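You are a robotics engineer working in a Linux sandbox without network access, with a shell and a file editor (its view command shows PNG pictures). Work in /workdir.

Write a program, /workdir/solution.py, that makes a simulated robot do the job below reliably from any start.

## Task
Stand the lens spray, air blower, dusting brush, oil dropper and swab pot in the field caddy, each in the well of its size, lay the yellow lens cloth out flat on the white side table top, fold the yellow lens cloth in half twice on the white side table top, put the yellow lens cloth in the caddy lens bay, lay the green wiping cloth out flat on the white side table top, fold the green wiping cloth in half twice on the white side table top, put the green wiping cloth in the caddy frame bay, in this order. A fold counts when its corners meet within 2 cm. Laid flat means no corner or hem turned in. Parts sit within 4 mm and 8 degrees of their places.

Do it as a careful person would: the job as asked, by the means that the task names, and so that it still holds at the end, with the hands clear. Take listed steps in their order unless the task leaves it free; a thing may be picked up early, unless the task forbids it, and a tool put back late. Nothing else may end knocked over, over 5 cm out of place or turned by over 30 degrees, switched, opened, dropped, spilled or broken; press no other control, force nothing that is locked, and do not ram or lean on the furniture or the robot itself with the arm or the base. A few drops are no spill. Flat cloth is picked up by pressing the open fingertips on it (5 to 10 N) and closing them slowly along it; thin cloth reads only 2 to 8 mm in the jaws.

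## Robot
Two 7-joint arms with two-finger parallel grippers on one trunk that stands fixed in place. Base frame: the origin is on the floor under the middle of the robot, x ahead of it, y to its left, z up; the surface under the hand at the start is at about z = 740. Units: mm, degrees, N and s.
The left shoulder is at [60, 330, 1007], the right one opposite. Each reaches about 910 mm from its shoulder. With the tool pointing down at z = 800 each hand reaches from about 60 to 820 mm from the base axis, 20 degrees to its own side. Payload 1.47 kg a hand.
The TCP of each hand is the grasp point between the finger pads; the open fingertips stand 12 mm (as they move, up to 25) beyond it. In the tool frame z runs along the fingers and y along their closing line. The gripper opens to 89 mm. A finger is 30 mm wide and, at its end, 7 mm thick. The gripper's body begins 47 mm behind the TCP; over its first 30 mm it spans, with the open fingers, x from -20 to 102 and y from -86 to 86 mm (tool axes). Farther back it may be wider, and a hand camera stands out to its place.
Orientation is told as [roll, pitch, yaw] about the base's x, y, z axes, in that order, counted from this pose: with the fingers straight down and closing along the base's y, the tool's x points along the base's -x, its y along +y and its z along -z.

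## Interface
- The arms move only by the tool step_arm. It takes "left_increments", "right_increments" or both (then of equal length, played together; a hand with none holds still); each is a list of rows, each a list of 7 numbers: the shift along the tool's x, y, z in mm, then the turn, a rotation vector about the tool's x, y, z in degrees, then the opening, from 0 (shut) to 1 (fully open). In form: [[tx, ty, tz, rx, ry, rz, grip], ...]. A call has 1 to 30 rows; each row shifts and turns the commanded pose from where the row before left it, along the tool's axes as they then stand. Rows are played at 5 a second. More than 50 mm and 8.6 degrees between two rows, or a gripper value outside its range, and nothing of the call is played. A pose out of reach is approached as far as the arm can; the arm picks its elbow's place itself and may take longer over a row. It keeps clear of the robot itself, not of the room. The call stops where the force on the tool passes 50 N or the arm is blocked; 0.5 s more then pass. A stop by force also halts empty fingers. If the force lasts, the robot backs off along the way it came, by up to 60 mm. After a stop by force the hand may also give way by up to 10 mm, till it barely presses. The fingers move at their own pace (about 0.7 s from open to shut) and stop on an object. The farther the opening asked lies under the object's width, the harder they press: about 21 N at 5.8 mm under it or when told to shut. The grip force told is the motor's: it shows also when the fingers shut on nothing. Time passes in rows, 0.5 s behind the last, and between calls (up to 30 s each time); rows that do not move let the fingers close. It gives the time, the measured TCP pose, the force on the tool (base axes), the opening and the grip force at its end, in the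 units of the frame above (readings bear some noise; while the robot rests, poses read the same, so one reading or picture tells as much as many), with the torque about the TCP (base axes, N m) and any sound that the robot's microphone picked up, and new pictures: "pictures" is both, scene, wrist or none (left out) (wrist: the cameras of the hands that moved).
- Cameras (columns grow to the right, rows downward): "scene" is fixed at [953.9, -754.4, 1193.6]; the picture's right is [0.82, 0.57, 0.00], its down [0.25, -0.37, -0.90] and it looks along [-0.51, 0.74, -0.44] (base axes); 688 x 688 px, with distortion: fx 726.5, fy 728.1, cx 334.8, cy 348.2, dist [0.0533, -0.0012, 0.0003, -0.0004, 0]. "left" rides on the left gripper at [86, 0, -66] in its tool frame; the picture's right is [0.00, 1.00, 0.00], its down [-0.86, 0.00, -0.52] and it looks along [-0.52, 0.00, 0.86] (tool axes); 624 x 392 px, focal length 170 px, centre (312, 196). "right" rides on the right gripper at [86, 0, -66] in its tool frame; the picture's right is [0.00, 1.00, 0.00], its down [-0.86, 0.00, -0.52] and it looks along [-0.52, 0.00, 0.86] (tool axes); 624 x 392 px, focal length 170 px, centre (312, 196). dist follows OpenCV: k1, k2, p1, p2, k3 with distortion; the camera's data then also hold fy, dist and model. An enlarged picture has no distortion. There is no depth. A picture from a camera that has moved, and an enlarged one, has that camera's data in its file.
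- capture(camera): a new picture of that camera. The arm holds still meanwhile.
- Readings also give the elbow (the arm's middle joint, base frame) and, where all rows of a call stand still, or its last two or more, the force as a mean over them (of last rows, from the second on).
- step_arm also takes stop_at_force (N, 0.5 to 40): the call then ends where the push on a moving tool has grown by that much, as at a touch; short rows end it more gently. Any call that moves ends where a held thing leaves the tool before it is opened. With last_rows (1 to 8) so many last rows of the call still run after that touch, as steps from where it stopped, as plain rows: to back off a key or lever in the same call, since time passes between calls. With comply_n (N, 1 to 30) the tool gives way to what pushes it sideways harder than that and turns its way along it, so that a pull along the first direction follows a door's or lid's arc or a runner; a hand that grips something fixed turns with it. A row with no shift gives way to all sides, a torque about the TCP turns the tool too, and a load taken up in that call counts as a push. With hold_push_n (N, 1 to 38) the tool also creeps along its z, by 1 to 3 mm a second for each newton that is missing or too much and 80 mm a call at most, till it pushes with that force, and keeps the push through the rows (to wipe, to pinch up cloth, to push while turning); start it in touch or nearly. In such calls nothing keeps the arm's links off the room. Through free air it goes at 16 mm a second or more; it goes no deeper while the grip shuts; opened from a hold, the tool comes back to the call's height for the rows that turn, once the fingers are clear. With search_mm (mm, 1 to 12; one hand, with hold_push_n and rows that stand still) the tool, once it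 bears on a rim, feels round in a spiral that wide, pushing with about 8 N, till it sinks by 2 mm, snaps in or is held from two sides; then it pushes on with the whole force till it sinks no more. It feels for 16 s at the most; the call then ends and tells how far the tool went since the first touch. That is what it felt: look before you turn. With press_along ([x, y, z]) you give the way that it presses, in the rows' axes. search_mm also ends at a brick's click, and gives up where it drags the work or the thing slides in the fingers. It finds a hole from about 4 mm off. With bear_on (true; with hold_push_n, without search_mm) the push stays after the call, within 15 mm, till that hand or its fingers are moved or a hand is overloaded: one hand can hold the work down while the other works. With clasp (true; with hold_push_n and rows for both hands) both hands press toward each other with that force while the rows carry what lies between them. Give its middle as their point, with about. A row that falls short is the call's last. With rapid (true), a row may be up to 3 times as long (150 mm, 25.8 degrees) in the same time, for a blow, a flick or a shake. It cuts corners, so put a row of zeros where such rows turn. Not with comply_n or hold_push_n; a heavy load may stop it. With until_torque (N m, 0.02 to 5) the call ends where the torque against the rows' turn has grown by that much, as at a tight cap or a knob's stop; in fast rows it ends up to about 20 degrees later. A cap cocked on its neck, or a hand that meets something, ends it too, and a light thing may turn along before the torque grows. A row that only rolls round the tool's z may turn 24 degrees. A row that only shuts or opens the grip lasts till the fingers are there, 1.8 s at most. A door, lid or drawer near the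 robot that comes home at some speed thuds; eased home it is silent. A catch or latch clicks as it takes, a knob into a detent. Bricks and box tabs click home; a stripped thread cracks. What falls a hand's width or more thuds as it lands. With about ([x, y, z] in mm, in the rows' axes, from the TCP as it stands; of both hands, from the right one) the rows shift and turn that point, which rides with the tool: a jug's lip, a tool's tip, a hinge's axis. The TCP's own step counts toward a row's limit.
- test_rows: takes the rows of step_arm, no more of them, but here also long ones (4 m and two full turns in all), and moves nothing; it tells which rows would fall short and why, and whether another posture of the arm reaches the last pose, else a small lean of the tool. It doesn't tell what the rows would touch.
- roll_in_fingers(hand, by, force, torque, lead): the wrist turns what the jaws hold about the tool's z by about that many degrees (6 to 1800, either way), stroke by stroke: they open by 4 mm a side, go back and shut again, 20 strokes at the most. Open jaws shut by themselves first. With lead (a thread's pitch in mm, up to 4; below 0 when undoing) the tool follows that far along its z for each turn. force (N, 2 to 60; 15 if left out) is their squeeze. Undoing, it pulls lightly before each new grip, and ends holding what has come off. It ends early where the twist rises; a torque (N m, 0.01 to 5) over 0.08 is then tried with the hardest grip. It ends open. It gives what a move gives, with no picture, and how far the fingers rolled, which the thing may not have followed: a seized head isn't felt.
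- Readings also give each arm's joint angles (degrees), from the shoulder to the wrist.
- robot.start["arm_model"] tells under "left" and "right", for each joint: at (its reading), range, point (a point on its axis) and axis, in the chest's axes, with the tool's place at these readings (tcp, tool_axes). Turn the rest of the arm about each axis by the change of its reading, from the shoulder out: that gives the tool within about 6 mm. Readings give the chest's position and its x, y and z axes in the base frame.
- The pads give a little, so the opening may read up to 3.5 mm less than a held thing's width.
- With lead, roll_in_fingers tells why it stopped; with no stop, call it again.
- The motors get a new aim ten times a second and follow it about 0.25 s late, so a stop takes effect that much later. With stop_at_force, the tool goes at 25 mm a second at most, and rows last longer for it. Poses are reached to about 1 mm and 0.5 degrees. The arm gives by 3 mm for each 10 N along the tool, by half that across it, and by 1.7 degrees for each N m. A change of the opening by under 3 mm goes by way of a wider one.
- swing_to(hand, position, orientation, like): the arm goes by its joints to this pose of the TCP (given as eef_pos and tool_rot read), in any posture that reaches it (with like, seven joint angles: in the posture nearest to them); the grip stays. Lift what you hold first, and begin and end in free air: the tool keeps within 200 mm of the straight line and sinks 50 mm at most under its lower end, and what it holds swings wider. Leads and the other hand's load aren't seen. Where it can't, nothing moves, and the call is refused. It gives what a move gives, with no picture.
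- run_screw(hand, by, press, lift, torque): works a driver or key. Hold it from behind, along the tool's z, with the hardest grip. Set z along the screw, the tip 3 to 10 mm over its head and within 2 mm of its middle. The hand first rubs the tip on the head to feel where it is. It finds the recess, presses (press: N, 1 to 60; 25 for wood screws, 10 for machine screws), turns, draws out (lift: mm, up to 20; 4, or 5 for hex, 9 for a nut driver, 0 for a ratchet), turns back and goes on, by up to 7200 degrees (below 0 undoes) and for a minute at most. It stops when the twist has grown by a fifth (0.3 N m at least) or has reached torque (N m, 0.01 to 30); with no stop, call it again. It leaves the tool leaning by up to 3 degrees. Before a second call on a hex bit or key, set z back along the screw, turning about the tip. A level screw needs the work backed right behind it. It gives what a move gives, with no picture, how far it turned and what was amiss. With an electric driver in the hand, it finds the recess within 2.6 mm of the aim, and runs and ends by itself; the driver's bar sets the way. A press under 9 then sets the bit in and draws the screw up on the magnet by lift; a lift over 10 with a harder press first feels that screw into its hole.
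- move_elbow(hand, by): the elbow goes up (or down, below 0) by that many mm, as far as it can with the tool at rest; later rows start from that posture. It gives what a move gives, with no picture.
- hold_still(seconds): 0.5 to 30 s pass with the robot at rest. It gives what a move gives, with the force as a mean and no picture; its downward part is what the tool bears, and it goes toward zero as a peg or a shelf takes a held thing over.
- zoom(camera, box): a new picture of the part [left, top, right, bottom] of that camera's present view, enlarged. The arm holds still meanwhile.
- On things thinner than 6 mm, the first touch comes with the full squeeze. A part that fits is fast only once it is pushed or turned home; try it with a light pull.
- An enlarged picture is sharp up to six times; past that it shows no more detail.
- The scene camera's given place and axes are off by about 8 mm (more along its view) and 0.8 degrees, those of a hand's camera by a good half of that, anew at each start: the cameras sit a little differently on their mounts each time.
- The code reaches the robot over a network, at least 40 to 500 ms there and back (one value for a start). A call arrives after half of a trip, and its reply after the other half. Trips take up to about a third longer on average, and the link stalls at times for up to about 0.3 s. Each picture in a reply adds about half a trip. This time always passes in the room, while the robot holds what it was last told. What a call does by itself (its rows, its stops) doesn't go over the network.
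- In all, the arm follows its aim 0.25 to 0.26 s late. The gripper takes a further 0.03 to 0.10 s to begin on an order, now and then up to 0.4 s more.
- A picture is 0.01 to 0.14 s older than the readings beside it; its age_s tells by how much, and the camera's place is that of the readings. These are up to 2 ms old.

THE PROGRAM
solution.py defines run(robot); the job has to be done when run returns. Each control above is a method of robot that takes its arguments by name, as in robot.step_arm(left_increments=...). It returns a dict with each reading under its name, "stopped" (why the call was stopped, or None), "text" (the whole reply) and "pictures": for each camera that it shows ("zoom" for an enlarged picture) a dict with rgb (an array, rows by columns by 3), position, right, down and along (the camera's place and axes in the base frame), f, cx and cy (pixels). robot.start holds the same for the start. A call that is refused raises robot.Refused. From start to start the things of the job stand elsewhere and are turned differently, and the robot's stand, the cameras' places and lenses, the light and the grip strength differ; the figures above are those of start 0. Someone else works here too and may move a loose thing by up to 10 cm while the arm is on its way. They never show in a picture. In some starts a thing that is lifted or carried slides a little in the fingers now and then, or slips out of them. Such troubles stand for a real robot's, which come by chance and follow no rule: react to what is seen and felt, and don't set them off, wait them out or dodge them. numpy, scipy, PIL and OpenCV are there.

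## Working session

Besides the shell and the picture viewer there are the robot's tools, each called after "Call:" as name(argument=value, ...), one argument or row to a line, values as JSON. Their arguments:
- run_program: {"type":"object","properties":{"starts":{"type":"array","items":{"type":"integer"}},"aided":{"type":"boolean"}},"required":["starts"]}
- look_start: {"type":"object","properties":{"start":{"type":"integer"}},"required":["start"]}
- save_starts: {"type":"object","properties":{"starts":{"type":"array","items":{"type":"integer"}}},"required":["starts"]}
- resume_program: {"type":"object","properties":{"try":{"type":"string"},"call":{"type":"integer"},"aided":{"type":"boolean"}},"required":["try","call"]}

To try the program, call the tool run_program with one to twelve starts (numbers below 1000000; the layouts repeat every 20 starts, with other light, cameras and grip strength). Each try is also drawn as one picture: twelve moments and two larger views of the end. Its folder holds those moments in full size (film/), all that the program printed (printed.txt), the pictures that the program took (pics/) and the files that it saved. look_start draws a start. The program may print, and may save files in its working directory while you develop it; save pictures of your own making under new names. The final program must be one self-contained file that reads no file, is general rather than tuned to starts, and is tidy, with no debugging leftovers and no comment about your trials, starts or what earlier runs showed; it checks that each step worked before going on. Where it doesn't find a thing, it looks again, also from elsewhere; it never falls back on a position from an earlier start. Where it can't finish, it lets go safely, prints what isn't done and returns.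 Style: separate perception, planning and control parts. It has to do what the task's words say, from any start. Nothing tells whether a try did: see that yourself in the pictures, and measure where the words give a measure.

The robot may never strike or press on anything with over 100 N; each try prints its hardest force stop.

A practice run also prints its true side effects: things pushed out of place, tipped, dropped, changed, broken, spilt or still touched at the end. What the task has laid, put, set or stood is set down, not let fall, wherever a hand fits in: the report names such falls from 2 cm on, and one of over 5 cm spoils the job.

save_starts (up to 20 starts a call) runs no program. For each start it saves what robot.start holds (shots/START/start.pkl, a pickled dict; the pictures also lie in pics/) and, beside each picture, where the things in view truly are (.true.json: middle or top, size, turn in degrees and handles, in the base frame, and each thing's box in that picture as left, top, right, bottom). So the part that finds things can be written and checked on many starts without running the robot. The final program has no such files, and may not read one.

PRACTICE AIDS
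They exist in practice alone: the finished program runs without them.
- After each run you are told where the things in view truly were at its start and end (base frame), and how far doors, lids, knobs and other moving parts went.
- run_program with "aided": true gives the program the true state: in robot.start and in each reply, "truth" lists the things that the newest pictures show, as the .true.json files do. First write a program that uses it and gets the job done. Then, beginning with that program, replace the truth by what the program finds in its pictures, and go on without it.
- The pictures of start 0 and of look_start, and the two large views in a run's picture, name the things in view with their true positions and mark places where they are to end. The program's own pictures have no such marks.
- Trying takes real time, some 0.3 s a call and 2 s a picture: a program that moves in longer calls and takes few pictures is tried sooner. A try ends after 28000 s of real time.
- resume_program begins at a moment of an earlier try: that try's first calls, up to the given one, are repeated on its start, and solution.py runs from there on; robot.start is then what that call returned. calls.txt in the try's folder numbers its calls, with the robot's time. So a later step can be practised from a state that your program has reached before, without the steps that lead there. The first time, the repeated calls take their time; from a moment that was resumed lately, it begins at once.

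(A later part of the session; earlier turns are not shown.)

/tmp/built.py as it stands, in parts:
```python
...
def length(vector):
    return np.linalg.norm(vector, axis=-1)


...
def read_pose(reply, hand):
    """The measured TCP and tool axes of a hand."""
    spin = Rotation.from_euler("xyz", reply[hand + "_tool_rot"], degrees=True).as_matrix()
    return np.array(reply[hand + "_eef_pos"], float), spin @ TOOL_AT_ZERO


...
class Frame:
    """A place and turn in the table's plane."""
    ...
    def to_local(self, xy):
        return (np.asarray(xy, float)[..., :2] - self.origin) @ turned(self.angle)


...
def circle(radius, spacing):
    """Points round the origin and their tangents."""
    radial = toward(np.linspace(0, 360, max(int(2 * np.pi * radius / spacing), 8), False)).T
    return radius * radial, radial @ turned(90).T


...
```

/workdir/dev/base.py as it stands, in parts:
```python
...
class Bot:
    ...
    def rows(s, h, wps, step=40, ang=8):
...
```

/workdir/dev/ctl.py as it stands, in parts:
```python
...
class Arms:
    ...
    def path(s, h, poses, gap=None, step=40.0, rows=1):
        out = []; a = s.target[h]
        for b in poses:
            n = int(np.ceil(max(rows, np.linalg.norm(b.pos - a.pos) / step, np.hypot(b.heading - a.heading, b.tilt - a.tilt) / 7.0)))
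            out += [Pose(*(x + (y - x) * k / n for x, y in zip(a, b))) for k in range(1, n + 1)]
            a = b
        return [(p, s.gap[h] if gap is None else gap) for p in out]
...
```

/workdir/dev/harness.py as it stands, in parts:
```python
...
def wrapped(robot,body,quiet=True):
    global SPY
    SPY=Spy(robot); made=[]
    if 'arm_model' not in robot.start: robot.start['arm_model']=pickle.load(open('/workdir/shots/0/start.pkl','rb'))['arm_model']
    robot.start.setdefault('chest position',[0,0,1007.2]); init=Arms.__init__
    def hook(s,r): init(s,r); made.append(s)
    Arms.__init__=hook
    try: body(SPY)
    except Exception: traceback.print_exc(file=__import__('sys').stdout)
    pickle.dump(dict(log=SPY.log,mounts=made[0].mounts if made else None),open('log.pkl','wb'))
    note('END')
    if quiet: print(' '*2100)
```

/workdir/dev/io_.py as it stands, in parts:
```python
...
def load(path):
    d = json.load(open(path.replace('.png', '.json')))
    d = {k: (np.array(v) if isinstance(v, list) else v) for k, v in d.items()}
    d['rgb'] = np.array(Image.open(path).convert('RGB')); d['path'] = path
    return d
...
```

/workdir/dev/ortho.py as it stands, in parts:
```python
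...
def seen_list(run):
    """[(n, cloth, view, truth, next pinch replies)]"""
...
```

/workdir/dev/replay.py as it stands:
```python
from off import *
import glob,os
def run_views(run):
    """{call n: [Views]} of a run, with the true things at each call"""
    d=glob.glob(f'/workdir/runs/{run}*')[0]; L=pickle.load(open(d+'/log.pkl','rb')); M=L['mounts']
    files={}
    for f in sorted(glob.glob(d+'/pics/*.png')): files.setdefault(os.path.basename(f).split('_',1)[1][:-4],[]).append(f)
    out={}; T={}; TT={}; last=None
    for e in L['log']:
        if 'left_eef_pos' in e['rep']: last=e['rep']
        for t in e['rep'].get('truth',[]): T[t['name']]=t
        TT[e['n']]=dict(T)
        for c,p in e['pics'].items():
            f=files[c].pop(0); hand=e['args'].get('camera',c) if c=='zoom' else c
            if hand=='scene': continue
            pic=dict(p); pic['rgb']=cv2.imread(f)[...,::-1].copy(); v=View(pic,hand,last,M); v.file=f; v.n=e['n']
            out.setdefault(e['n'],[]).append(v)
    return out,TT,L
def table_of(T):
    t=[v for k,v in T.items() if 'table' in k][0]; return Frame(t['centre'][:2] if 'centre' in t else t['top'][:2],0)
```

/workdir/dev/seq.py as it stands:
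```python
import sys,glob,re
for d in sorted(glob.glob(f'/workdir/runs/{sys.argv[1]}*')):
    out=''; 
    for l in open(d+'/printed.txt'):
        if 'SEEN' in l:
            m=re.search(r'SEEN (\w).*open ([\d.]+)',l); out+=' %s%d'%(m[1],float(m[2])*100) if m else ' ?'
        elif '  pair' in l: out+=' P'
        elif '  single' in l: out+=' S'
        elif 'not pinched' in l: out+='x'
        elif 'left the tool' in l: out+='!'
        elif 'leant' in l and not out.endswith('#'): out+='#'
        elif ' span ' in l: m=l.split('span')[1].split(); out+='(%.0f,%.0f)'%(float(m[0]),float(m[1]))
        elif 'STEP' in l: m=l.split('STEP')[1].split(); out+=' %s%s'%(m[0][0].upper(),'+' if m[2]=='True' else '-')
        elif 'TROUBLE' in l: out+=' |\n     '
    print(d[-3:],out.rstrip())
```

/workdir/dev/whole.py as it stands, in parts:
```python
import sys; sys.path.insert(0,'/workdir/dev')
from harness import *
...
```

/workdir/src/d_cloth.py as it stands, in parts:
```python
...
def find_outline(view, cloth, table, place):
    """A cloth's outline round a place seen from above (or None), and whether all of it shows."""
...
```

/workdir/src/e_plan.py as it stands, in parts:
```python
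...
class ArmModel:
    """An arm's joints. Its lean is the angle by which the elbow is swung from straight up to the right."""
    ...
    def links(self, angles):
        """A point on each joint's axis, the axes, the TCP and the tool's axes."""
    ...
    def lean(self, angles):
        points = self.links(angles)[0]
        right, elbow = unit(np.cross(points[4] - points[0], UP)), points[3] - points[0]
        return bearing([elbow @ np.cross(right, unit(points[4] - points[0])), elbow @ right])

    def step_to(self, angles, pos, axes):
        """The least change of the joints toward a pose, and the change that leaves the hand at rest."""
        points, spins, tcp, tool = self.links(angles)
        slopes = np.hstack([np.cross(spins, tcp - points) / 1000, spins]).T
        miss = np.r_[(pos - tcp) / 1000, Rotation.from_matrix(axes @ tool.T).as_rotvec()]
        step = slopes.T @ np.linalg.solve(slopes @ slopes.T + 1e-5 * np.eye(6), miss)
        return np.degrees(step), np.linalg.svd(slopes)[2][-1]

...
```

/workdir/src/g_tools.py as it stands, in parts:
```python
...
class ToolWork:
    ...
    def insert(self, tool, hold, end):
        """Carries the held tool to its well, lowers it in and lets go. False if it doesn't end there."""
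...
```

View /workdir/viz/s0.png

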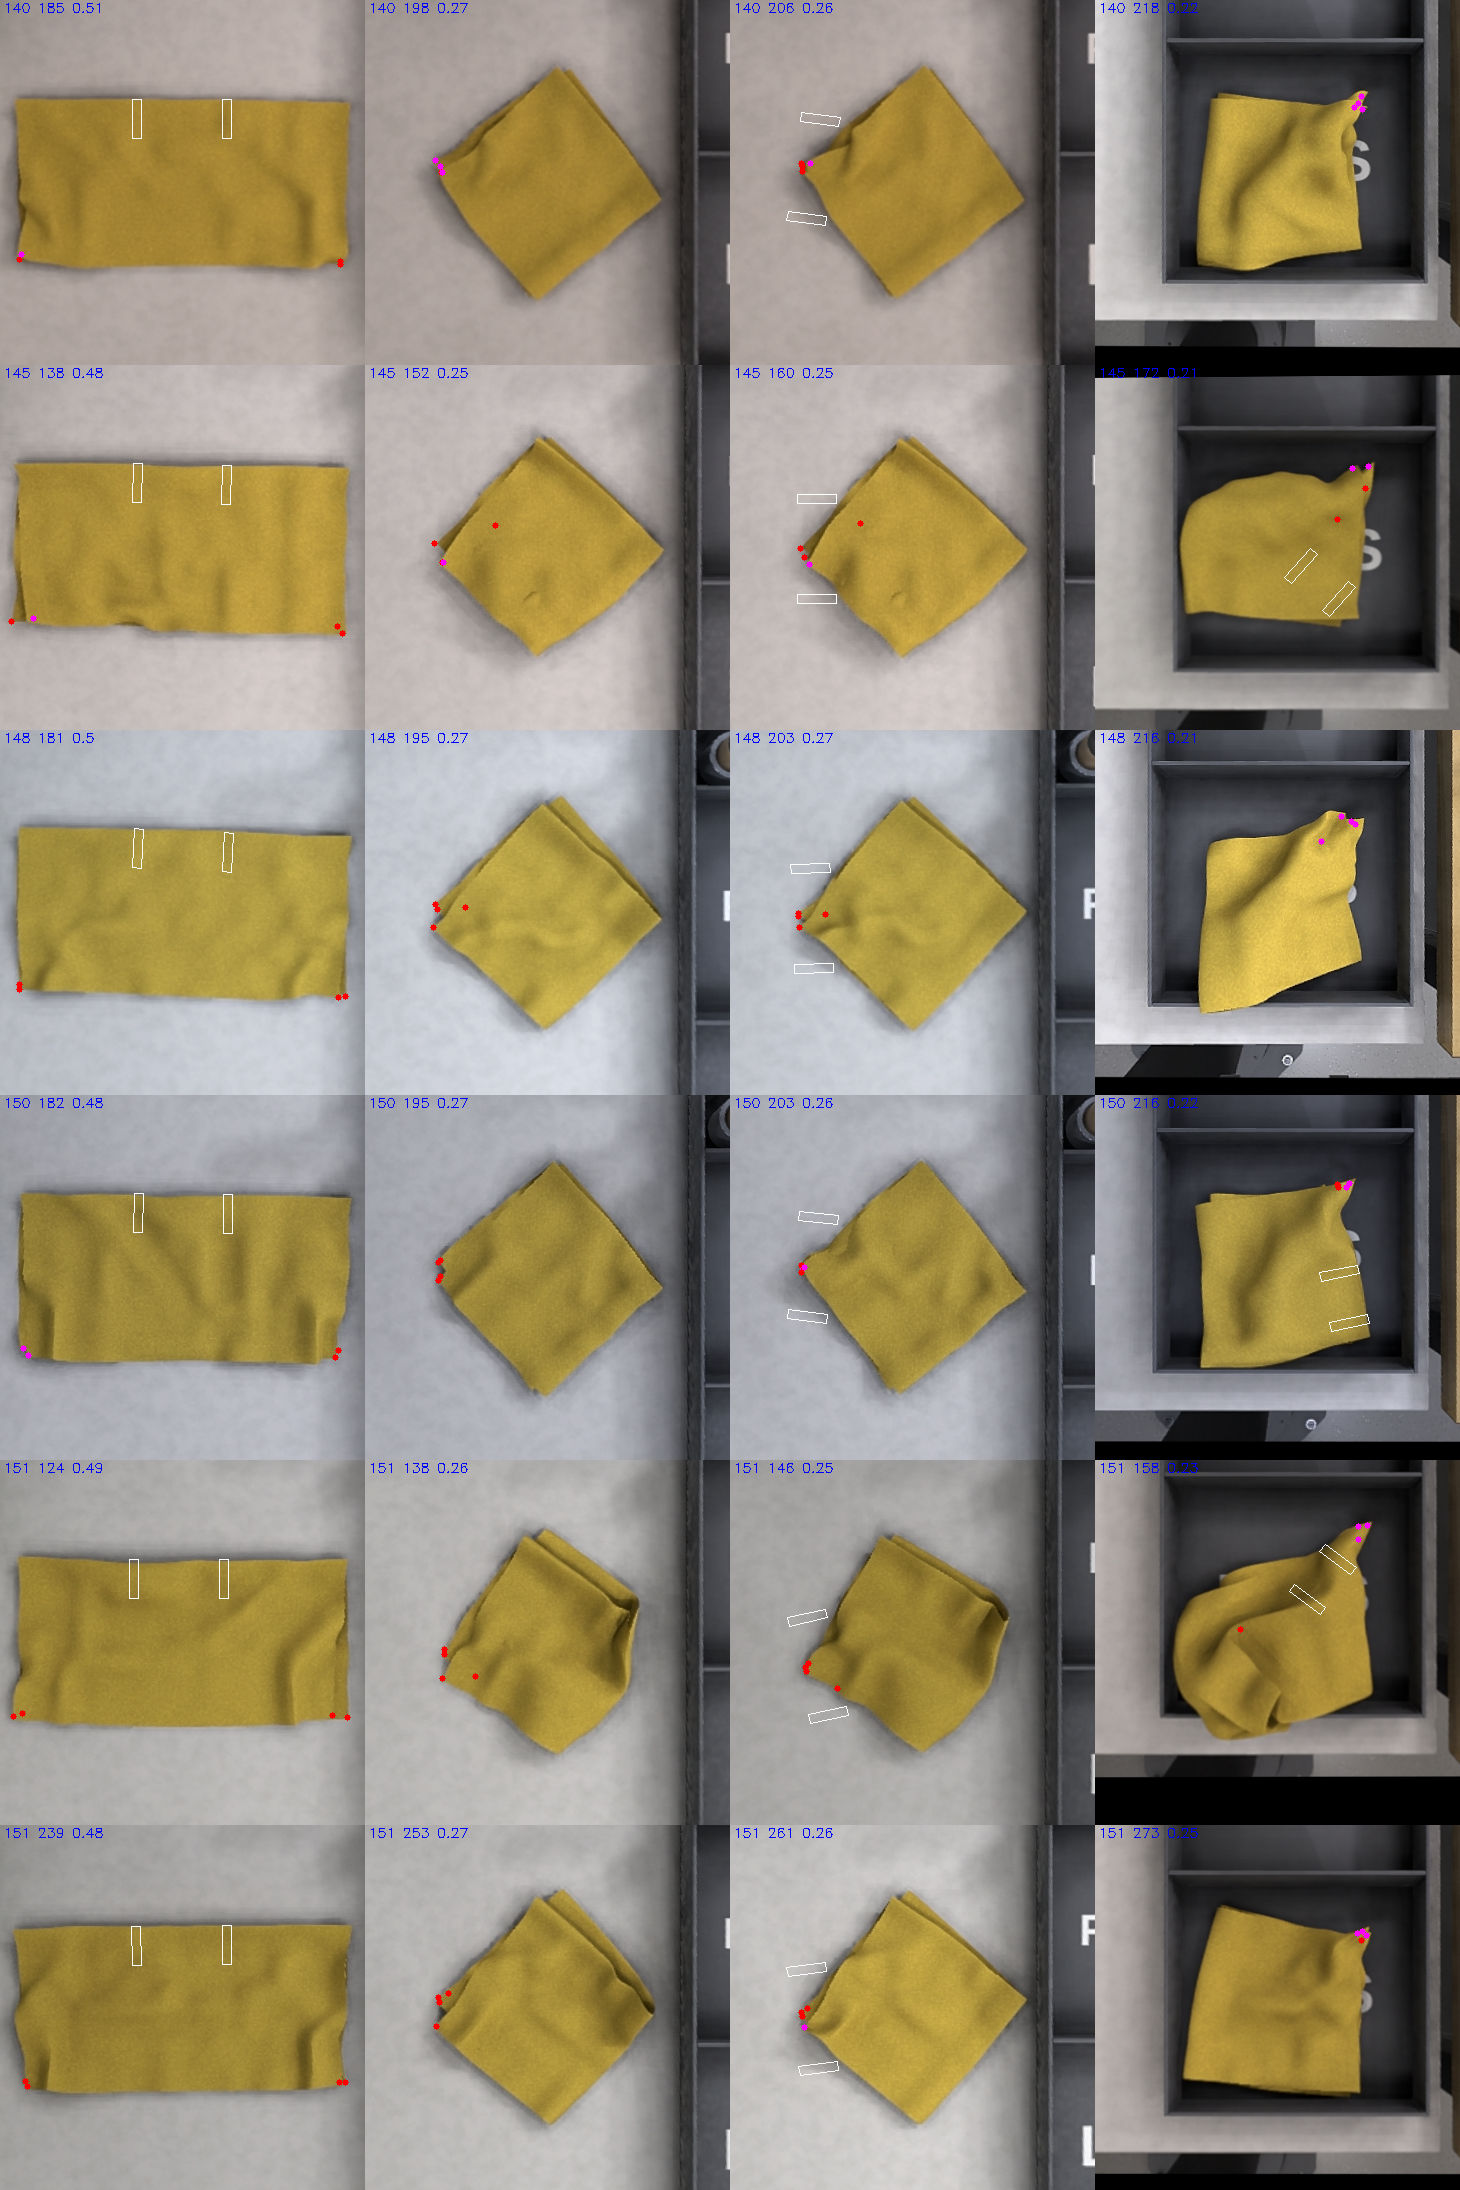

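```bash
cd /workdir && for f in runs/*/printed.txt; do awk -v f=$f '/SEEN/{c=1} c&&/left the tool/{print f, prev2, "|", prev, "|", $0} {prev2=prev; prev=$0}' $f; done | sed 's/runs.//; s/.printed.txt//' | cut -c1-330 | head -20; echo; cat runs/0{2,3,4,5}*/printed.txt | grep -c '  pinched'; grep -l "left the tool" runs/*/printed.txt | wc -l; grep -A3 -B3 'left the tool' runs/051_start142/printed.txt | cut -c1-220
```

```text
022_start100 [84 t164 r212]   lean left 31.49 27.86 28.53 | [87 t172 r232]   span 127.11 194.01 -13.88 [1.0,0.0] |   [88] STOP: stopped in row 7 (right hand): the held thing left the tool; the commanded pose is now the measured one
022_start100 [201 t422 r663]   pair [583.2,-61.6] [343.2,-44.6] 4.99 | [205 t432 r676]   pinched ((2.80 [549.5,-53.0,766.2]) (7.20 [379.6,-34.8,766.7])) |   [206] STOP: stopped in row 4 (right hand): the held thing left the tool; the commanded pose is now the measured one
022_start106 [146 t319 r457]   lean left 43.27 54.32 53.84 | [151 t331 r470]   pinched ((8.00 [608.2,201.8,766.4]) (2.00 [612.6,45.6,766.0])) |   [152] STOP: stopped in row 5 (left hand): the held thing left the tool; the commanded pose is now the measured one
022_start108   [117] > left hand out of reach, approached as far as the arm can: row 1 | [118 t242 r336]   lean left 19.85 59.00 58.08 |   [121] STOP: stopped in row 8 (left hand): the held thing left the tool; the commanded pose is now the measured one
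022_start112 [241 t557 r916]   pair [383.4,206.1] [627.4,169.1] 5.71 | [245 t568 r931]   pinched ((0.70 [418.7,194.3,766.2]) (2.10 [590.0,172.6,769.2])) |   [246] STOP: stopped in row 18 (left hand): the held thing left the tool; the commanded pose is now the measured one
022_start115   [87] > left hand out of reach, approached as far as the arm can: row 1 | [88 t166 r209]   lean left 19.35 41.34 40.94 |   [90] STOP: stopped in row 8 (right hand): the held thing left the tool; the commanded pose is now the measured one
022_start118   [109] > the left wrist leant on something, up to 20 N |   [110] > the right wrist leant on something, up to 7 N |   [111] STOP: stopped in row 19 (right hand): the held thing left the tool; the commanded pose is now the measured one
048_start120 [161 t406 r581]   pair [425.4,136.6] [570.4,-62.4] 3.34 | [165 t415 r598]   pinched ((7.80 [463.1,99.6,766.5]) (2.10 [564.1,-23.3,766.2])) |   [166] STOP: stopped in row 4 (left hand): the held thing left the tool; the commanded pose is now the measured one
048_start126 [96 t221 r341]   pair [474.0,240.9] [505.0,-9.1] 5.00 | [100 t232 r363]   pinched ((7.40 [492.6,197.1,766.3]) (1.30 [515.5,36.3,766.1])) |   [101] STOP: stopped in row 4 (left hand): the held thing left the tool; the commanded pose is now the measured one
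048_start128 [163 t311 r602]   pair [354.2,202.2] [315.2,-56.8] 3.09 | [168 t321 r621]   pinched ((2.80 [354.3,150.6,767.2]) (8.40 [331.6,-18.1,766.9])) |   [169] STOP: stopped in row 4 (right hand): the held thing left the tool; the commanded pose is now the measured one
050_start124 [27 t339 r100]   pair [533.5,254.5] [591.5,24.5] 2.97 | [31 t348 r119]   pinched ((8.80 [551.8,212.2,766.2]) (3.60 [594.3,72.8,766.8])) |   [32] STOP: stopped in row 4 (left hand): the held thing left the tool; the commanded pose is now the measured one
051_start141 [105 t199 r247]   pair [634.0,198.4] [633.0,-49.6] 0.82 best 0.82 h -0.23 (0 0) | [109 t209 r262]   pinched ((7.60 [629.7,157.2,766.4]) (7.60 [627.8,-5.6,766.4])) |   [110] STOP: stopped in row 5 (right hand): the held thing left the tool; the commanded pose is now the measured one
051_start142 [122 t248 r328]   pair [413.8,182.6] [589.8,181.6] -2.72 best -2.72 h 89.67 (0 10) | [126 t257 r341]   pinched ((2.00 [455.9,169.7,766.4]) (1.30 [572.1,155.6,767.7])) |   [128] STOP: stopped in row 15 (right hand): the held thing left the tool; the commanded pose is now the measured one
051_start142 [137 t284 r411]   single left [536.7,211.3] | [141 t291 r424]   pinched ((6.30 [558.7,169.1,766.8])) |   [142] STOP: stopped in row 5 (left hand): the held thing left the tool; the commanded pose is now the measured one
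051_start148 [279 t565 r1097]   pair [462.0,173.5] [438.0,-74.5] -3.07 best -3.07 h -5.53 (0 0) | [283 t573 r1111]   pinched ((2.10 [474.3,133.5,766.2]) (7.00 [449.6,-29.8,766.1])) |   [284] STOP: stopped in row 5 (right hand): the held thing left the tool; the commanded pose is now the measured one

463
24
[122 t248 r328] SEEN yellow 48019 [229.3,246.6] [4.5,3.5,21.1,4.9] open 0.75 top 760.0 [[411,159,741],[589,183,743],[638,-50,746],[426,-24,741]] 
[122 t248 r328]   pair [413.8,182.6] [589.8,181.6] -2.72 best -2.72 h 89.67 (0 10)
[126 t257 r341]   pinched ((2.00 [455.9,169.7,766.4]) (1.30 [572.1,155.6,767.7]))
  [128] STOP: stopped in row 15 (right hand): the held thing left the tool; the commanded pose is now the measured one
[128 t265 r365]   span 117.05 188.40 -83.08 [305.0,76.6] (2.00 0.00)
[129 t268 r372]   untwist [32.2,-52.4,-19.6,153.9,-22.2,63.6,25.3]
[133 t278 r401]   release ((2.00 [667.9,-15.3,771.4]))
[137 t284 r411] SEEN yellow 21634 [139.2,278.2] [40.9,36.6,0.0,0.0] open 0.35 top 775.0 [[698,2,741],[539,87,741],[537,213,741],[539,114,745]] 
[137 t284 r411]   single left [536.7,211.3]
[141 t291 r424]   pinched ((6.30 [558.7,169.1,766.8]))
  [142] STOP: stopped in row 5 (left hand): the held thing left the tool; the commanded pose is now the measured one
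[144 t300 r434]   release ((0.20 [667.6,-13.9,769.7]))
  [147] STOP: stopped in row 11 (left hand): the arm was blocked (forearm on something outside); the commanded pose is now the measured one
  [147] > the left forearm leant on something, up to 70 N
```

```bash
cd /workdir && cat > /tmp/lg.py <<'EOF'
import pickle,sys,glob,numpy as np
d=glob.glob('/workdir/runs/'+sys.argv[1]+'*')[0]; L=pickle.load(open(d+'/log.pkl','rb'))['log']
for e in L:
    if int(sys.argv[2])<=e['n']<=int(sys.argv[3]):
        r=e['rep']; h=sys.argv[4] if len(sys.argv)>4 else 'left'
        if 't' not in r or h+'_eef_pos' not in r: print(e['n'],e['name']); continue
        print(e['n'],e['name'],{k:v for k,v in e['args'].items() if k not in('position','orientation','like')},'t',r['t'],r[h+'_eef_pos'],r[h+'_tool_rot'],'gap',r[h+'_finger_gap'],'gf',r[h+'_gripper_force'],'F',r[h+'_force'],'J',np.round(r[h+'_joint angles']).astype(int).tolist(),'el',np.round(r[h+'_elbow']).astype(int).tolist(),(r['stopped'] or '')[:50])
EOF
python3 /tmp/lg.py 051_start141 107 112; echo; python3 /tmp/lg.py 051_start142 139 149; echo; grep -B4 -A2 leant runs/051_start141/printed.txt | cut -c1-200; grep -c leant runs/051*/printed.txt runs/048*/printed.txt | grep -v ':0'
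```

```text
107 step_arm {} t 205.4 [627.3, 171.3, 772.6] [-0.1, 0.2, -180.0] gap 32.2 gf 0.1 F [-0.8, -0.2, 1.3] J [-123, -52, 127, 96, 48, 57, -13] el [230, 141, 1163] 
108 step_arm {'hold_push_n': 7.0} t 206.6 [628.4, 170.3, 766.1] [0.0, 0.3, 180.0] gap 32.2 gf 0.0 F [-1.1, -1.0, 4.9] J [-123, -53, 128, 96, 49, 57, -13] el [233, 141, 1154] 
109 step_arm {'hold_push_n': 7.0} t 209.1 [629.7, 157.2, 766.4] [0.1, 0.4, 179.9] gap 7.6 gf 3.6 F [-0.5, 1.9, 6.2] J [-123, -54, 128, 94, 49, 57, -12] el [230, 138, 1153] 
110 step_arm {} t 210.6 [617.4, 154.7, 794.1] [0.4, 0.7, 179.8] gap 1.6 gf 18.0 F [0.7, -0.6, 3.0] J [-119, -50, 125, 98, 48, 58, -11] el [216, 140, 1173] stopped in row 5 (right hand): the held thing left
111 step_arm {} t 214.5 [305.0, 157.8, 1037.5] [-0.2, -0.4, -179.6] gap 1.6 gf 18.8 F [0.0, 0.1, 0.6] J [-28, -54, 41, 134, 32, 91, 1] el [-111, 199, 1214] 
112 step_arm {'stop_at_force': 2.0} t 217.6 [304.6, 191.5, 1038.1] [-0.2, -0.4, -179.6] gap 1.6 gf 18.4 F [-0.6, 0.3, 0.0] J [-29, -54, 37, 137, 29, 92, -4] el [-111, 198, 1209] 

139 step_arm {} t 287.2 [553.5, 182.8, 772.0] [0.0, 0.0, -165.0] gap 32.7 gf 0.0 F [-0.6, 1.1, -0.8] J [-109, -46, 120, 114, 52, 52, -2] el [178, 128, 1193] 
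140 step_arm {'hold_push_n': 7.0} t 288.4 [553.8, 181.9, 766.5] [0.1, 0.1, -165.0] gap 32.7 gf 0.7 F [-1.9, 1.1, 5.7] J [-109, -47, 121, 114, 53, 52, -3] el [180, 128, 1190] 
141 step_arm {'hold_push_n': 7.0} t 291.0 [558.7, 169.1, 766.8] [0.3, 0.3, -165.0] gap 6.3 gf 3.7 F [0.6, 0.9, 6.7] J [-109, -47, 121, 113, 53, 52, -2] el [179, 122, 1187] 
142 step_arm {} t 292.4 [558.9, 155.5, 794.4] [0.1, 0.3, -165.0] gap 0.2 gf 15.4 F [-0.5, -0.6, 0.5] J [-106, -46, 118, 111, 50, 55, 2] el [170, 127, 1193] stopped in row 5 (left hand): the held thing left 
143 step_arm {} t 295.9 [424.9, 268.0, 1128.6] [0.1, 0.0, -139.3] gap 0.2 gf 15.1 F [0.0, -0.2, 1.4] J [-65, -38, 48, 108, 28, 98, 22] el [30, 173, 1258] 
144 step_arm {} t 300.3 [667.6, -13.9, 769.7] [0.0, 0.0, -139.3] gap 0.2 gf 15.2 F [0.0, 0.2, 0.2] J [-127, -74, 124, 53, 56, 75, 51] el [267, 123, 1060] 
145 step_arm {} t 302.1 [668.0, -13.9, 770.3] [0.1, 0.0, -139.3] gap 31.8 gf 0.1 F [-0.6, -0.2, 0.8] J [-126, -74, 124, 53, 56, 75, 51] el [267, 121, 1061] 
146 step_arm {} t 303.1 [667.5, -15.7, 820.9] [0.0, 0.0, -139.2] gap 31.8 gf 0.1 F [0.5, 0.5, -0.4] J [-127, -70, 122, 50, 54, 80, 52] el [264, 127, 1080] 
147 step_arm {'pictures': 'none'} t 307.2 [482.0, 117.5, 1021.6] [-0.7, 9.8, -178.7] gap 31.8 gf 0.1 F [0.7, 0.2, 0.4] J [-89, 14, 124, 118, -20, 64, 44] el [106, 370, 1298] stopped in row 11 (left hand): the arm was blocked
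148 zoom
149 step_arm {'pictures': 'none'} t 309.3 [532.4, 34.6, 1031.1] [0.0, 9.8, -179.9] gap 31.8 gf 0.1 F [0.0, 0.7, -0.1] J [-93, -16, 120, 98, 10, 66, 26] el [108, 228, 1284] 

[158 t314 r495]   single left [602.2,168.1]
[162 t322 r513]   pinched ((1.50 [610.1,118.4,766.6]))
[164 t331 r544]   release ((1.50 [667.1,-16.8,768.2]))
  [167] STOP: stopped in row 11 (left hand): the arm was blocked (forearm on something outside); the commanded pose is now the measured one
  [167] > the left forearm leant on something, up to 89 N
[170 t340 r558] SEEN yellow 18604 [109.8,222.9] [28.8,15.9,14.1,17.1] open 0.3 top 774.0 [[528,111,743],[554,128,762],[639,23,754],[555,69,761]] 
[170 t340 r559]   single left [519.2,112.6]
runs/051_start141/printed.txt:1
runs/051_start142/printed.txt:1
runs/048_start122/printed.txt:1
runs/048_start130/printed.txt:2
```

```bash
cd /workdir && sed -n 98,165p src/e_plan.py; sed -n 1,50p src/g_tools.py; cat > /tmp/el.py <<'EOF'
import pickle,sys,glob,numpy as np
for d in sorted(glob.glob('/workdir/runs/048*')+glob.glob('/workdir/runs/051*')):
    L=[e for e in pickle.load(open(d+'/log.pkl','rb'))['log'] if 'left_elbow' in e['rep']]
    for a,b in zip(L,L[1:]):
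        A,B=a['rep'],b['rep']
        if B['left_elbow'][1]>285 and B['left_elbow'][1]-A['left_elbow'][1]>25 and b['n']>6:
            f=lambda r:(np.round(r['left_eef_pos']).astype(int).tolist(),int((r['left_tool_rot'][2])%360-180),np.round(r['left_joint angles']).astype(int).tolist(),np.round(r['left_elbow']).astype(int).tolist())
            print(d[-12:],b['n'],b['name'],*f(A),'->',*f(B),'leant' in B['text'], np.round(B['right_eef_pos']).astype(int).tolist())
EOF
python3 /tmp/el.py | sed 's/, /,/g'
```

```text
class ArmModel:
    """An arm's joints. Its lean is the angle by which the elbow is swung from straight up to the right."""

    def __init__(self, start, hand):
        self.joints, self.chest = start["arm_model"][hand], np.array(start["chest position"], float)

    def links(self, angles):
        """A point on each joint's axis, the axes, the TCP and the tool's axes."""
        joints, points, axes = self.joints, np.zeros((7, 3)), np.zeros((7, 3))
        turn, shift = np.eye(3), self.chest
        for i, change in enumerate(np.radians(np.subtract(angles, joints["at"]))):
            points[i], axes[i] = turn @ joints["point"][i] + shift, turn @ joints["axis"][i]
            step = cv2.Rodrigues(change * axes[i])[0]
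            turn, shift = step @ turn, step @ (shift - points[i]) + points[i]
        return points, axes, turn @ joints["tcp"] + shift, turn @ np.transpose(joints["tool_axes"])

    def lean(self, angles):
        points = self.links(angles)[0]
        right, elbow = unit(np.cross(points[4] - points[0], UP)), points[3] - points[0]
        return bearing([elbow @ np.cross(right, unit(points[4] - points[0])), elbow @ right])

    def step_to(self, angles, pos, axes):
        """The least change of the joints toward a pose, and the change that leaves the hand at rest."""
        points, spins, tcp, tool = self.links(angles)
        slopes = np.hstack([np.cross(spins, tcp - points) / 1000, spins]).T
        miss = np.r_[(pos - tcp) / 1000, Rotation.from_matrix(axes @ tool.T).as_rotvec()]
        step = slopes.T @ np.linalg.solve(slopes @ slopes.T + 1e-5 * np.eye(6), miss)
        return np.degrees(step), np.linalg.svd(slopes)[2][-1]

    def leans_along(self, angles, poses):
        """The lean now and at each pose, for an arm that moves its joints as little as it can."""
        leans = [self.lean(angles)]
        for pose in poses:
            for share in (0.5, 1.0):
                angles = angles + share * self.step_to(angles, pose.pos, tool_axes(*pose[1:]))[0]
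            leans.append(self.lean(angles))
        return np.array(leans)

    def with_lean(self, angles, goal):
        """The joint angles that leave the hand where it is and bring the lean nearest to the goal."""
        low, high = np.transpose(self.joints["range"])
        hand = self.links(angles)[2:]
        for _ in range(200):
            step, idle = self.step_to(angles, *hand)
            moved = min((angles + step + way * idle for way in (-2, 2)),
                        key=lambda trial: abs(self.lean(trial) - goal))
            if abs(self.lean(angles) - goal) < 1.5 or ((moved < low + 2) | (moved > high - 2)).any():
                break
            angles = moved
        return angles


@functools.lru_cache(maxsize=None)
def gripper_skin(gap):
    """Points on the gripper's surface, in tool axes."""
    points = []
    for low, high in gripper_boxes(gap):
        steps = [np.linspace(a, b, int((b - a) / 10) + 2) for a, b in zip(low, high)]
        grid = np.stack(np.meshgrid(*steps), axis=-1).reshape(-1, 3)
        points.append(grid[((grid == low) | (grid == high)).any(axis=1)])
    return np.vstack(points)


def tool_skin(tool, stance):
    """Points on a tool's surface."""
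    across = np.linalg.svd(stance.axis[None])[2][1:]
    return np.vstack([stance.foot + height * stance.axis
                      + circle(tool_radius(tool, height), 8.0)[0] @ across
# ======================================================================================
# Control: looking round, and standing the tools in their wells
# ======================================================================================

PARK = {"left": pose_at((300, 340), 1230, 0, 10), "right": pose_at((360, -300), 1000, 0, 15)}


class Lookout:
    """Keeps the scene up to date."""

    def __init__(self, arms):
        self.arms, self.scene = arms, Scene()

    def visit(self, gap=None, pictures="wrist", **poses):
        """Takes the empty hands up and over to these poses and gives the pictures from there."""
        arms = self.arms
        arms.follow({hand: [arms.lifted(hand, HOVER_Z), pose] for hand, pose in poses.items()},
                    gap=gap, rest=3, pictures=pictures)
        views = arms.views()
        if "right" in poses:
            arms.untwist_right_arm()
        return views

    def free_hand(self, hand):
        """Parks the other hand, out of this one's way."""
        other = HANDS[hand == "left"]
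        if not self.arms.reached(other, PARK[other]):
            self.visit(pictures="none", **{other: PARK[other]})

    def first_look(self):
        """Calibrates the hand cameras and finds the table, the caddy and the tools."""
        arms, scene = self.arms, self.scene
        views = arms.views()
        side = {hand: np.sign(arms.pose[hand].heading) for hand in HANDS}
        inward = (max(arms.position("left")[0], 500), min(arms.position("left")[1], 280))
        arms.go("left", pose_at(inward, 1020, 150 * side["left"]))
        arms.lean_elbow("left", np.mean(LEFT_LEAN))
        for left, right in ((((460, 270), 980, 90 * side["left"]), ((440, -110), 960, 95 * side["right"])),
                            (((440, 280), 1000, 0, 10), ((440, -110), 980, 0)),
                            (((500, 260), 960, -60), ((480, -150), 950, -80))):
            views += self.visit(left=pose_at(*left), right=pose_at(*right))
        arms.mounts.update(calibrate_mounts(views))
        scene.table = find_table(views) or Frame((560, 0), 0)
        views += self.look_over(0)
        arms.mounts.update(calibrate_mounts(views))
        scene.table = find_table(views)
        note('mounts', arms.mounts, 'table', scene.table.origin, scene.table.angle)
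        if scene.table is None:
            raise Trouble("the white side table was not found")
        self.find_caddy(views)
048_start122 142 step_arm [668,-17,819] 41 [-128,-69,126,50,51,79,53] [271,132,1085] -> [482,119,1020] 0 [-89,14,123,118,-20,64,43] [106,371,1297] True [360,-300,1000]
051_start141 167 step_arm [668,-17,820] 40 [-127,-72,120,49,56,82,52] [269,127,1075] -> [480,119,1021] 0 [-92,14,126,118,-19,63,42] [100,370,1299] True [360,-300,1000]
051_start142 147 step_arm [668,-16,821] 40 [-127,-70,122,50,54,80,52] [264,127,1080] -> [482,118,1022] 1 [-89,14,124,118,-20,64,44] [106,370,1298] True [360,-300,1000]
051_start144 123 step_arm [543,244,769] -74 [-121,-36,123,125,71,51,-121] [198,183,1227] -> [608,234,955] -36 [-148,-9,154,113,17,46,-40] [150,300,1286] False [548,146,954]
051_start144 205 step_arm [394,236,950] 0 [-56,-50,58,139,42,78,-20] [-19,132,1216] -> [639,236,769] 0 [-14,41,27,98,-24,47,25] [286,357,1200] False [639,116,773]
```

```bash
cd /workdir && cat > /tmp/el2.py <<'EOF'
import pickle,sys,glob,numpy as np
sys.path.insert(0,'/workdir/dev'); import lib; from lib import *
lib.note=lambda *a:None
M=ArmModel(pickle.load(open('/workdir/shots/0/start.pkl','rb')),'left')
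import cv2
img=np.full((700,1400,3),255,np.uint8); rows=[]
for d in sorted(glob.glob('/workdir/runs/048*')+glob.glob('/workdir/runs/051*')+glob.glob('/workdir/runs/022*')):
    L=[e for e in pickle.load(open(d+'/log.pkl','rb'))['log'] if 'left_elbow' in e['rep']]
    for a,b in zip(L,L[1:]):
        A,B=a['rep'],b['rep']; e=B['left_elbow']
        cv2.circle(img,(int(600-e[1]*1.3),int(500-e[0]*1.3)),1,(0,0,0),-1); cv2.circle(img,(int(1300-e[1]*1.3),int(600-(e[2]-950)*1.3)),1,(0,0,0),-1)
        if b['name']=='step_arm' and b['n']>20 and length(np.subtract(A['left_eef_pos'],B['left_eef_pos']))>30:
            (p,R),(q,S)=read_pose(A,'left'),read_pose(B,'left'); ang=np.array(A['left_joint angles']); rv=Rotation.from_matrix(S@R.T).as_rotvec(); E=[]
            for s in np.linspace(0,1,12)[1:]:
                for sh in (.5,1): ang=ang+sh*M.step_to(ang,p+s*(q-p),Rotation.from_rotvec(s*rv).as_matrix()@R)[0]
                E.append(M.links(ang)[0][3])
            dl=M.lean(B['left_joint angles'])-M.lean(ang)
            if abs(dl)>12: rows.append((d[-12:],b['n'],round(M.lean(A['left_joint angles'])),round(M.lean(ang)),round(M.lean(B['left_joint angles'])),np.round(E[-1]).astype(int).tolist(),np.round(e).astype(int).tolist(),np.round(p).astype(int).tolist(),np.round(q).astype(int).tolist(),np.round(B['right_eef_pos']).astype(int).tolist()))
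for y in range(0,400,50): cv2.putText(img,str(y),(int(600-y*1.3),690),0,.4,(255,0,0)); cv2.putText(img,str(y),(int(1300-y*1.3),690),0,.4,(255,0,0))
for x in range(-150,350,50): cv2.putText(img,str(x),(5,int(500-x*1.3)),0,.4,(255,0,0)); cv2.putText(img,str(x+1100),(720,int(600-(x+150)*1.3)),0,.4,(255,0,0))
cv2.imwrite('/workdir/viz/s0.png',img); print(len(rows))
for r in rows:
    if r[4]<r[3]-20: print(*r)
EOF
python3 /tmp/el2.py | sed 's/, /,/g' | head -50
```

```text
38
022_start100 202 51 34 -32 [175,126,1190] [285,269,1192] [396,76,1030] [559,-52,898] [367,-36,899]
022_start100 221 48 41 -15 [139,158,1237] [170,370,1277] [500,212,977] [562,221,940] [357,64,929]
022_start100 223 45 45 19 [194,141,1195] [205,224,1244] [562,221,940] [601,224,862] [359,133,872]
022_start104 124 61 40 -16 [201,181,1223] [191,396,1264] [484,196,1030] [592,328,900] [491,207,901]
022_start104 156 48 48 -16 [-35,130,1206] [58,412,1294] [606,268,1037] [310,265,771] [309,87,772]
022_start104 187 56 47 -26 [193,149,1203] [212,410,1244] [491,240,964] [599,260,900] [399,267,901]
022_start105 152 55 31 -24 [190,178,1227] [245,366,1238] [417,77,1030] [607,168,899] [424,105,899]
022_start105 226 58 46 -10 [106,128,1220] [148,350,1294] [449,150,954] [518,204,900] [321,183,900]
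022_start105 233 59 48 -11 [107,123,1216] [151,355,1290] [450,154,954] [518,204,900] [320,183,898]
022_start106 118 47 46 23 [-48,146,1215] [2,228,1281] [605,217,1036] [310,215,771] [308,36,772]
022_start108 114 58 48 20 [35,112,1208] [42,232,1285] [321,346,900] [320,348,771] [412,249,771]
022_start110 198 45 43 22 [-43,153,1224] [7,233,1284] [605,222,1036] [310,221,770] [307,31,773]
022_start112 132 60 33 -19 [167,174,1237] [217,362,1258] [419,74,1030] [585,179,909] [406,120,903]
022_start112 142 57 31 -20 [135,179,1252] [191,375,1269] [440,68,1031] [557,166,926] [407,61,915]
022_start114 94 39 38 -11 [179,178,1233] [136,400,1287] [485,408,899] [483,412,820] [527,281,822]
022_start114 131 38 31 -38 [211,152,1191] [303,314,1182] [446,42,1027] [616,29,898] [424,19,898]
022_start114 140 58 42 -43 [194,127,1178] [305,327,1175] [452,43,1028] [607,29,897] [436,14,896]
022_start115 93 42 38 -16 [-19,166,1243] [58,409,1293] [606,258,1040] [311,267,771] [308,7,771]
022_start115 213 58 50 26 [-38,122,1196] [11,210,1275] [325,226,900] [324,226,771] [509,163,771]
022_start115 243 47 46 22 [-52,148,1214] [6,226,1282] [604,197,1038] [310,196,770] [308,55,772]
022_start115 269 45 41 19 [-41,160,1230] [17,236,1285] [605,202,1037] [310,201,769] [311,50,771]
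022_start118 130 54 31 -21 [125,154,1238] [230,323,1254] [395,74,1030] [525,44,898] [377,-10,899]
048_start122 142 50 31 -14 [25,207,1276] [106,371,1297] [668,-17,819] [482,119,1020] [360,-300,1000]
051_start141 167 56 42 -14 [17,168,1253] [100,370,1299] [668,-17,820] [480,119,1021] [360,-300,1000]
051_start142 147 54 39 -14 [20,180,1261] [106,370,1298] [668,-16,821] [482,118,1022] [360,-300,1000]
051_start144 123 30 37 4 [148,177,1247] [150,300,1286] [543,244,769] [608,234,955] [548,146,954]
051_start144 205 51 47 -17 [248,143,1142] [286,357,1200] [394,236,950] [639,236,769] [639,116,773]
051_start147 142 30 48 26 [240,176,1187] [241,211,1212] [554,122,766] [697,127,1032] [705,20,1035]
```

View /workdir/viz/s0.png

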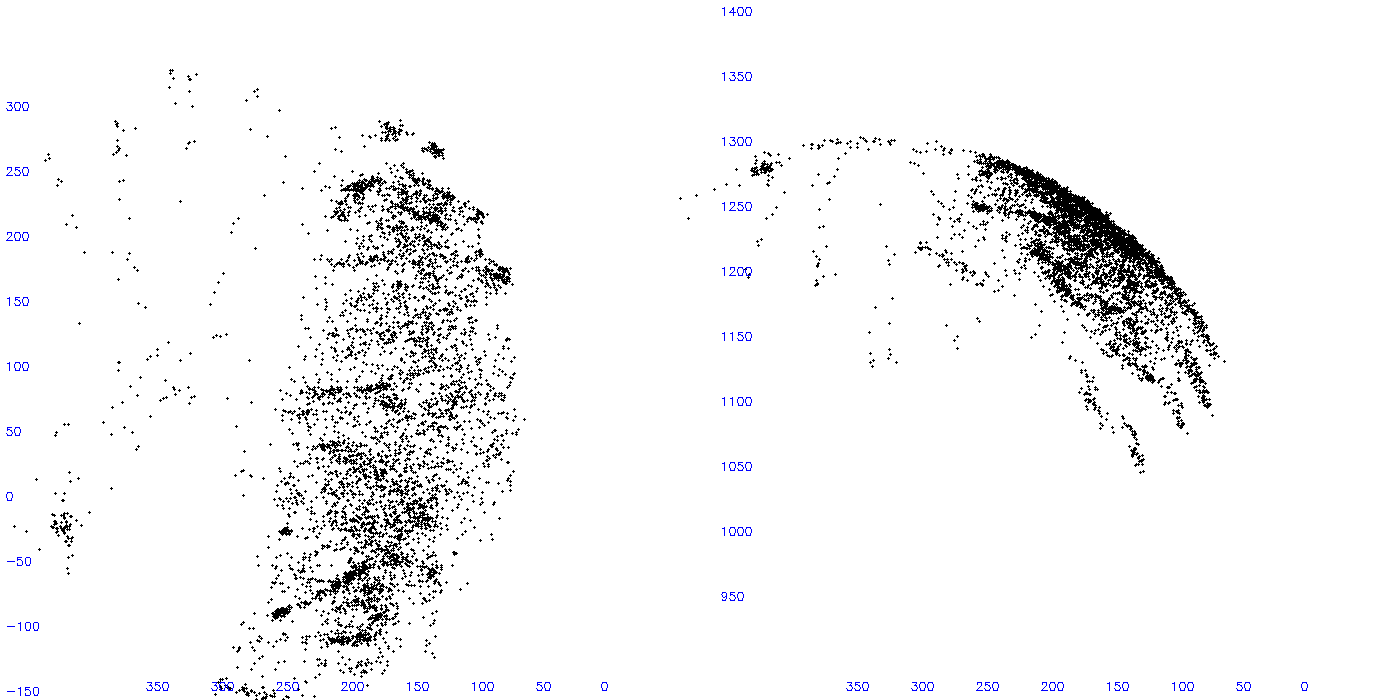

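```bash
cd /workdir && python3 dev/seq.py 048 | cut -c1-230; grep -n HOVER_Z src/*.py | head -3; cat > /tmp/ib.py <<'EOF'
import sys; sys.path.insert(0,'/workdir/dev')
from ortho import *
for d in sorted(glob.glob('/workdir/runs/051*')+glob.glob('/workdir/runs/048*')):
    N=[int(l[1:].split()[0]) for l in open(d+'/printed.txt') if 'STEP put' in l]
    if not N: continue
    cad=[l for l in open(d+'/printed.txt') if 'caddy' in l][:1]
    for e in seen_list(os.path.basename(d)):
        if e['n'] in N:
            C=Frame(e['table'].origin+(-22,-275),0); o,_=find_outline(e['view'],e['cloth'],e['table'],np.r_[np.mean(e['T']['own_corners'],0)[:2],746])
            q=C.to_local(o.rim)-e['cloth'].bay; print(d[-3:],e['n'],q.min(0).round(),q.max(0).round(),o.size.round(),round(o.area/o.size.prod(),2),np.round(C.to_local(e['T']['centre'])-e['cloth'].bay),e['T'].get('size'))
EOF
python3 /tmp/ib.py
```

```text
120 ! y27 S y44 Px y44 P!(159,264) y38 S y55 P(134,148) y74 P(147,151) y90 P(166,178) y93 P(152,151) y91
121 !
122 ! y27 S y45 P(175,189) y46 P(144,162) y44 S# y41 P(141,225) y62 Px y56 Px y52 Px y55
124 ! y27 S y28 P(164,218) y46 P(188,211) y53 P(174,195) y49 P(169,183) y51 P(177,216) y70 Px y66 P(184,208) y71
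125  y27 S y33 P(164,220) y45 S y53 P(172,202) y57 P(176,194) y56 P(156,166) y65 P(148,163) y64 P(160,159) y75
126  y27 S y40 P!(162,262) y34 P(165,185) y46 P(187,204) y50 P(201,222) y48 P(188,210) y49 P(186,209) y50 P(141,151) y68
128  y27 S y40 Px y39 P(148,263) y40 Px y41 Px y40 P(130,176) y46 P!(170,267) y32 P(152,216) y56
130  y27 S y36 P(165,189) y55 P(157,169) y85 P#(148,141)# y87 P(152,152) y94 y50 H+ y25 Q+ y25 E+ y22 P- Sx y22 S y42 P(167,196) y76 P(158,180) y89 P(163,180) y90 P(165,177) y90 P(148,172) y88 P(174,179) y86
132  y27 S y37 P(171,228) y48 Sx y50 S y39 P(159,169) y83 P(158,179) y92 y48 H+ y26 Q+ y26 E+ y23 P+ g26 S g63 P(154,177) g70 P(166,178) g97 g50 H+ g28 Q+ g27 E+ g25 P+
134  y27 S y34 P(157,181) y39 P(142,157) y46 P(127,140) y44 P(123,135) y62 P(180,190) y65 P(164,176) y66 P(160,182) y88
135  y27 S y32 P(166,200) y55 P(173,200) y59 P(128,194) y68 P(151,163) y87 P(154,154) y94 y49 H+ y26 Q+ y25 E+ y21 P- S y41 P(176,218) y30 Sx y30 S y42 P(192,228) y54 S y55 P(171,197) y43 P(132,139) y46
138  y27 S y43 P(130,146) y72 P(161,168) y80 P(156,164) y90 P(123,145) y85 P(149,151) y89 P(150,151) y88 P(166,183) y86
src/e_plan.py:5:HOLD_TILTS, HOVER_Z = (30.0, 20.0), 935.0
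src/e_plan.py:226:        reach = min(reach_margin(hand, hold.pose), reach_margin(hand, raised(hold.pose, HOVER_Z)))
src/e_plan.py:298:            next_pose = pose_at(spot, HOVER_Z, *((ahead, 15) if rise == 90 else (ahead + turn, -20)))
130 207 [-84. -50.] [48. 98.] [123. 157.] 0.78 [-17.  27.] None
132 203 [-79. -60.] [57. 81.] [134. 134.] 0.86 [-11.   7.] None
132 288 [-80. -58.] [64. 82.] [137. 138.] 0.89 [-7.  7.] None
135 216 [-88. -56.] [ 52. 108.] [132. 166.] 0.69 [-15.  26.] None
140 218 [-84. -54.] [53. 76.] [126. 140.] 0.83 [-11.   8.] None
145 172 [-57. -54.] [65. 94.] [124. 143.] 0.81 [ 5. 18.] None
148 216 [-96. -63.] [56. 62.] [123. 154.] 0.75 [-14.  -1.] None
150 216 [-90. -63.] [53. 68.] [131. 135.] 0.86 [-14.   2.] None
151 158 [-109.  -60.] [55. 92.] [127. 181.] 0.75 [-30.   7.] None
151 273 [-79. -54.] [65. 88.] [136. 136.] 0.89 [-7. 10.] None
```

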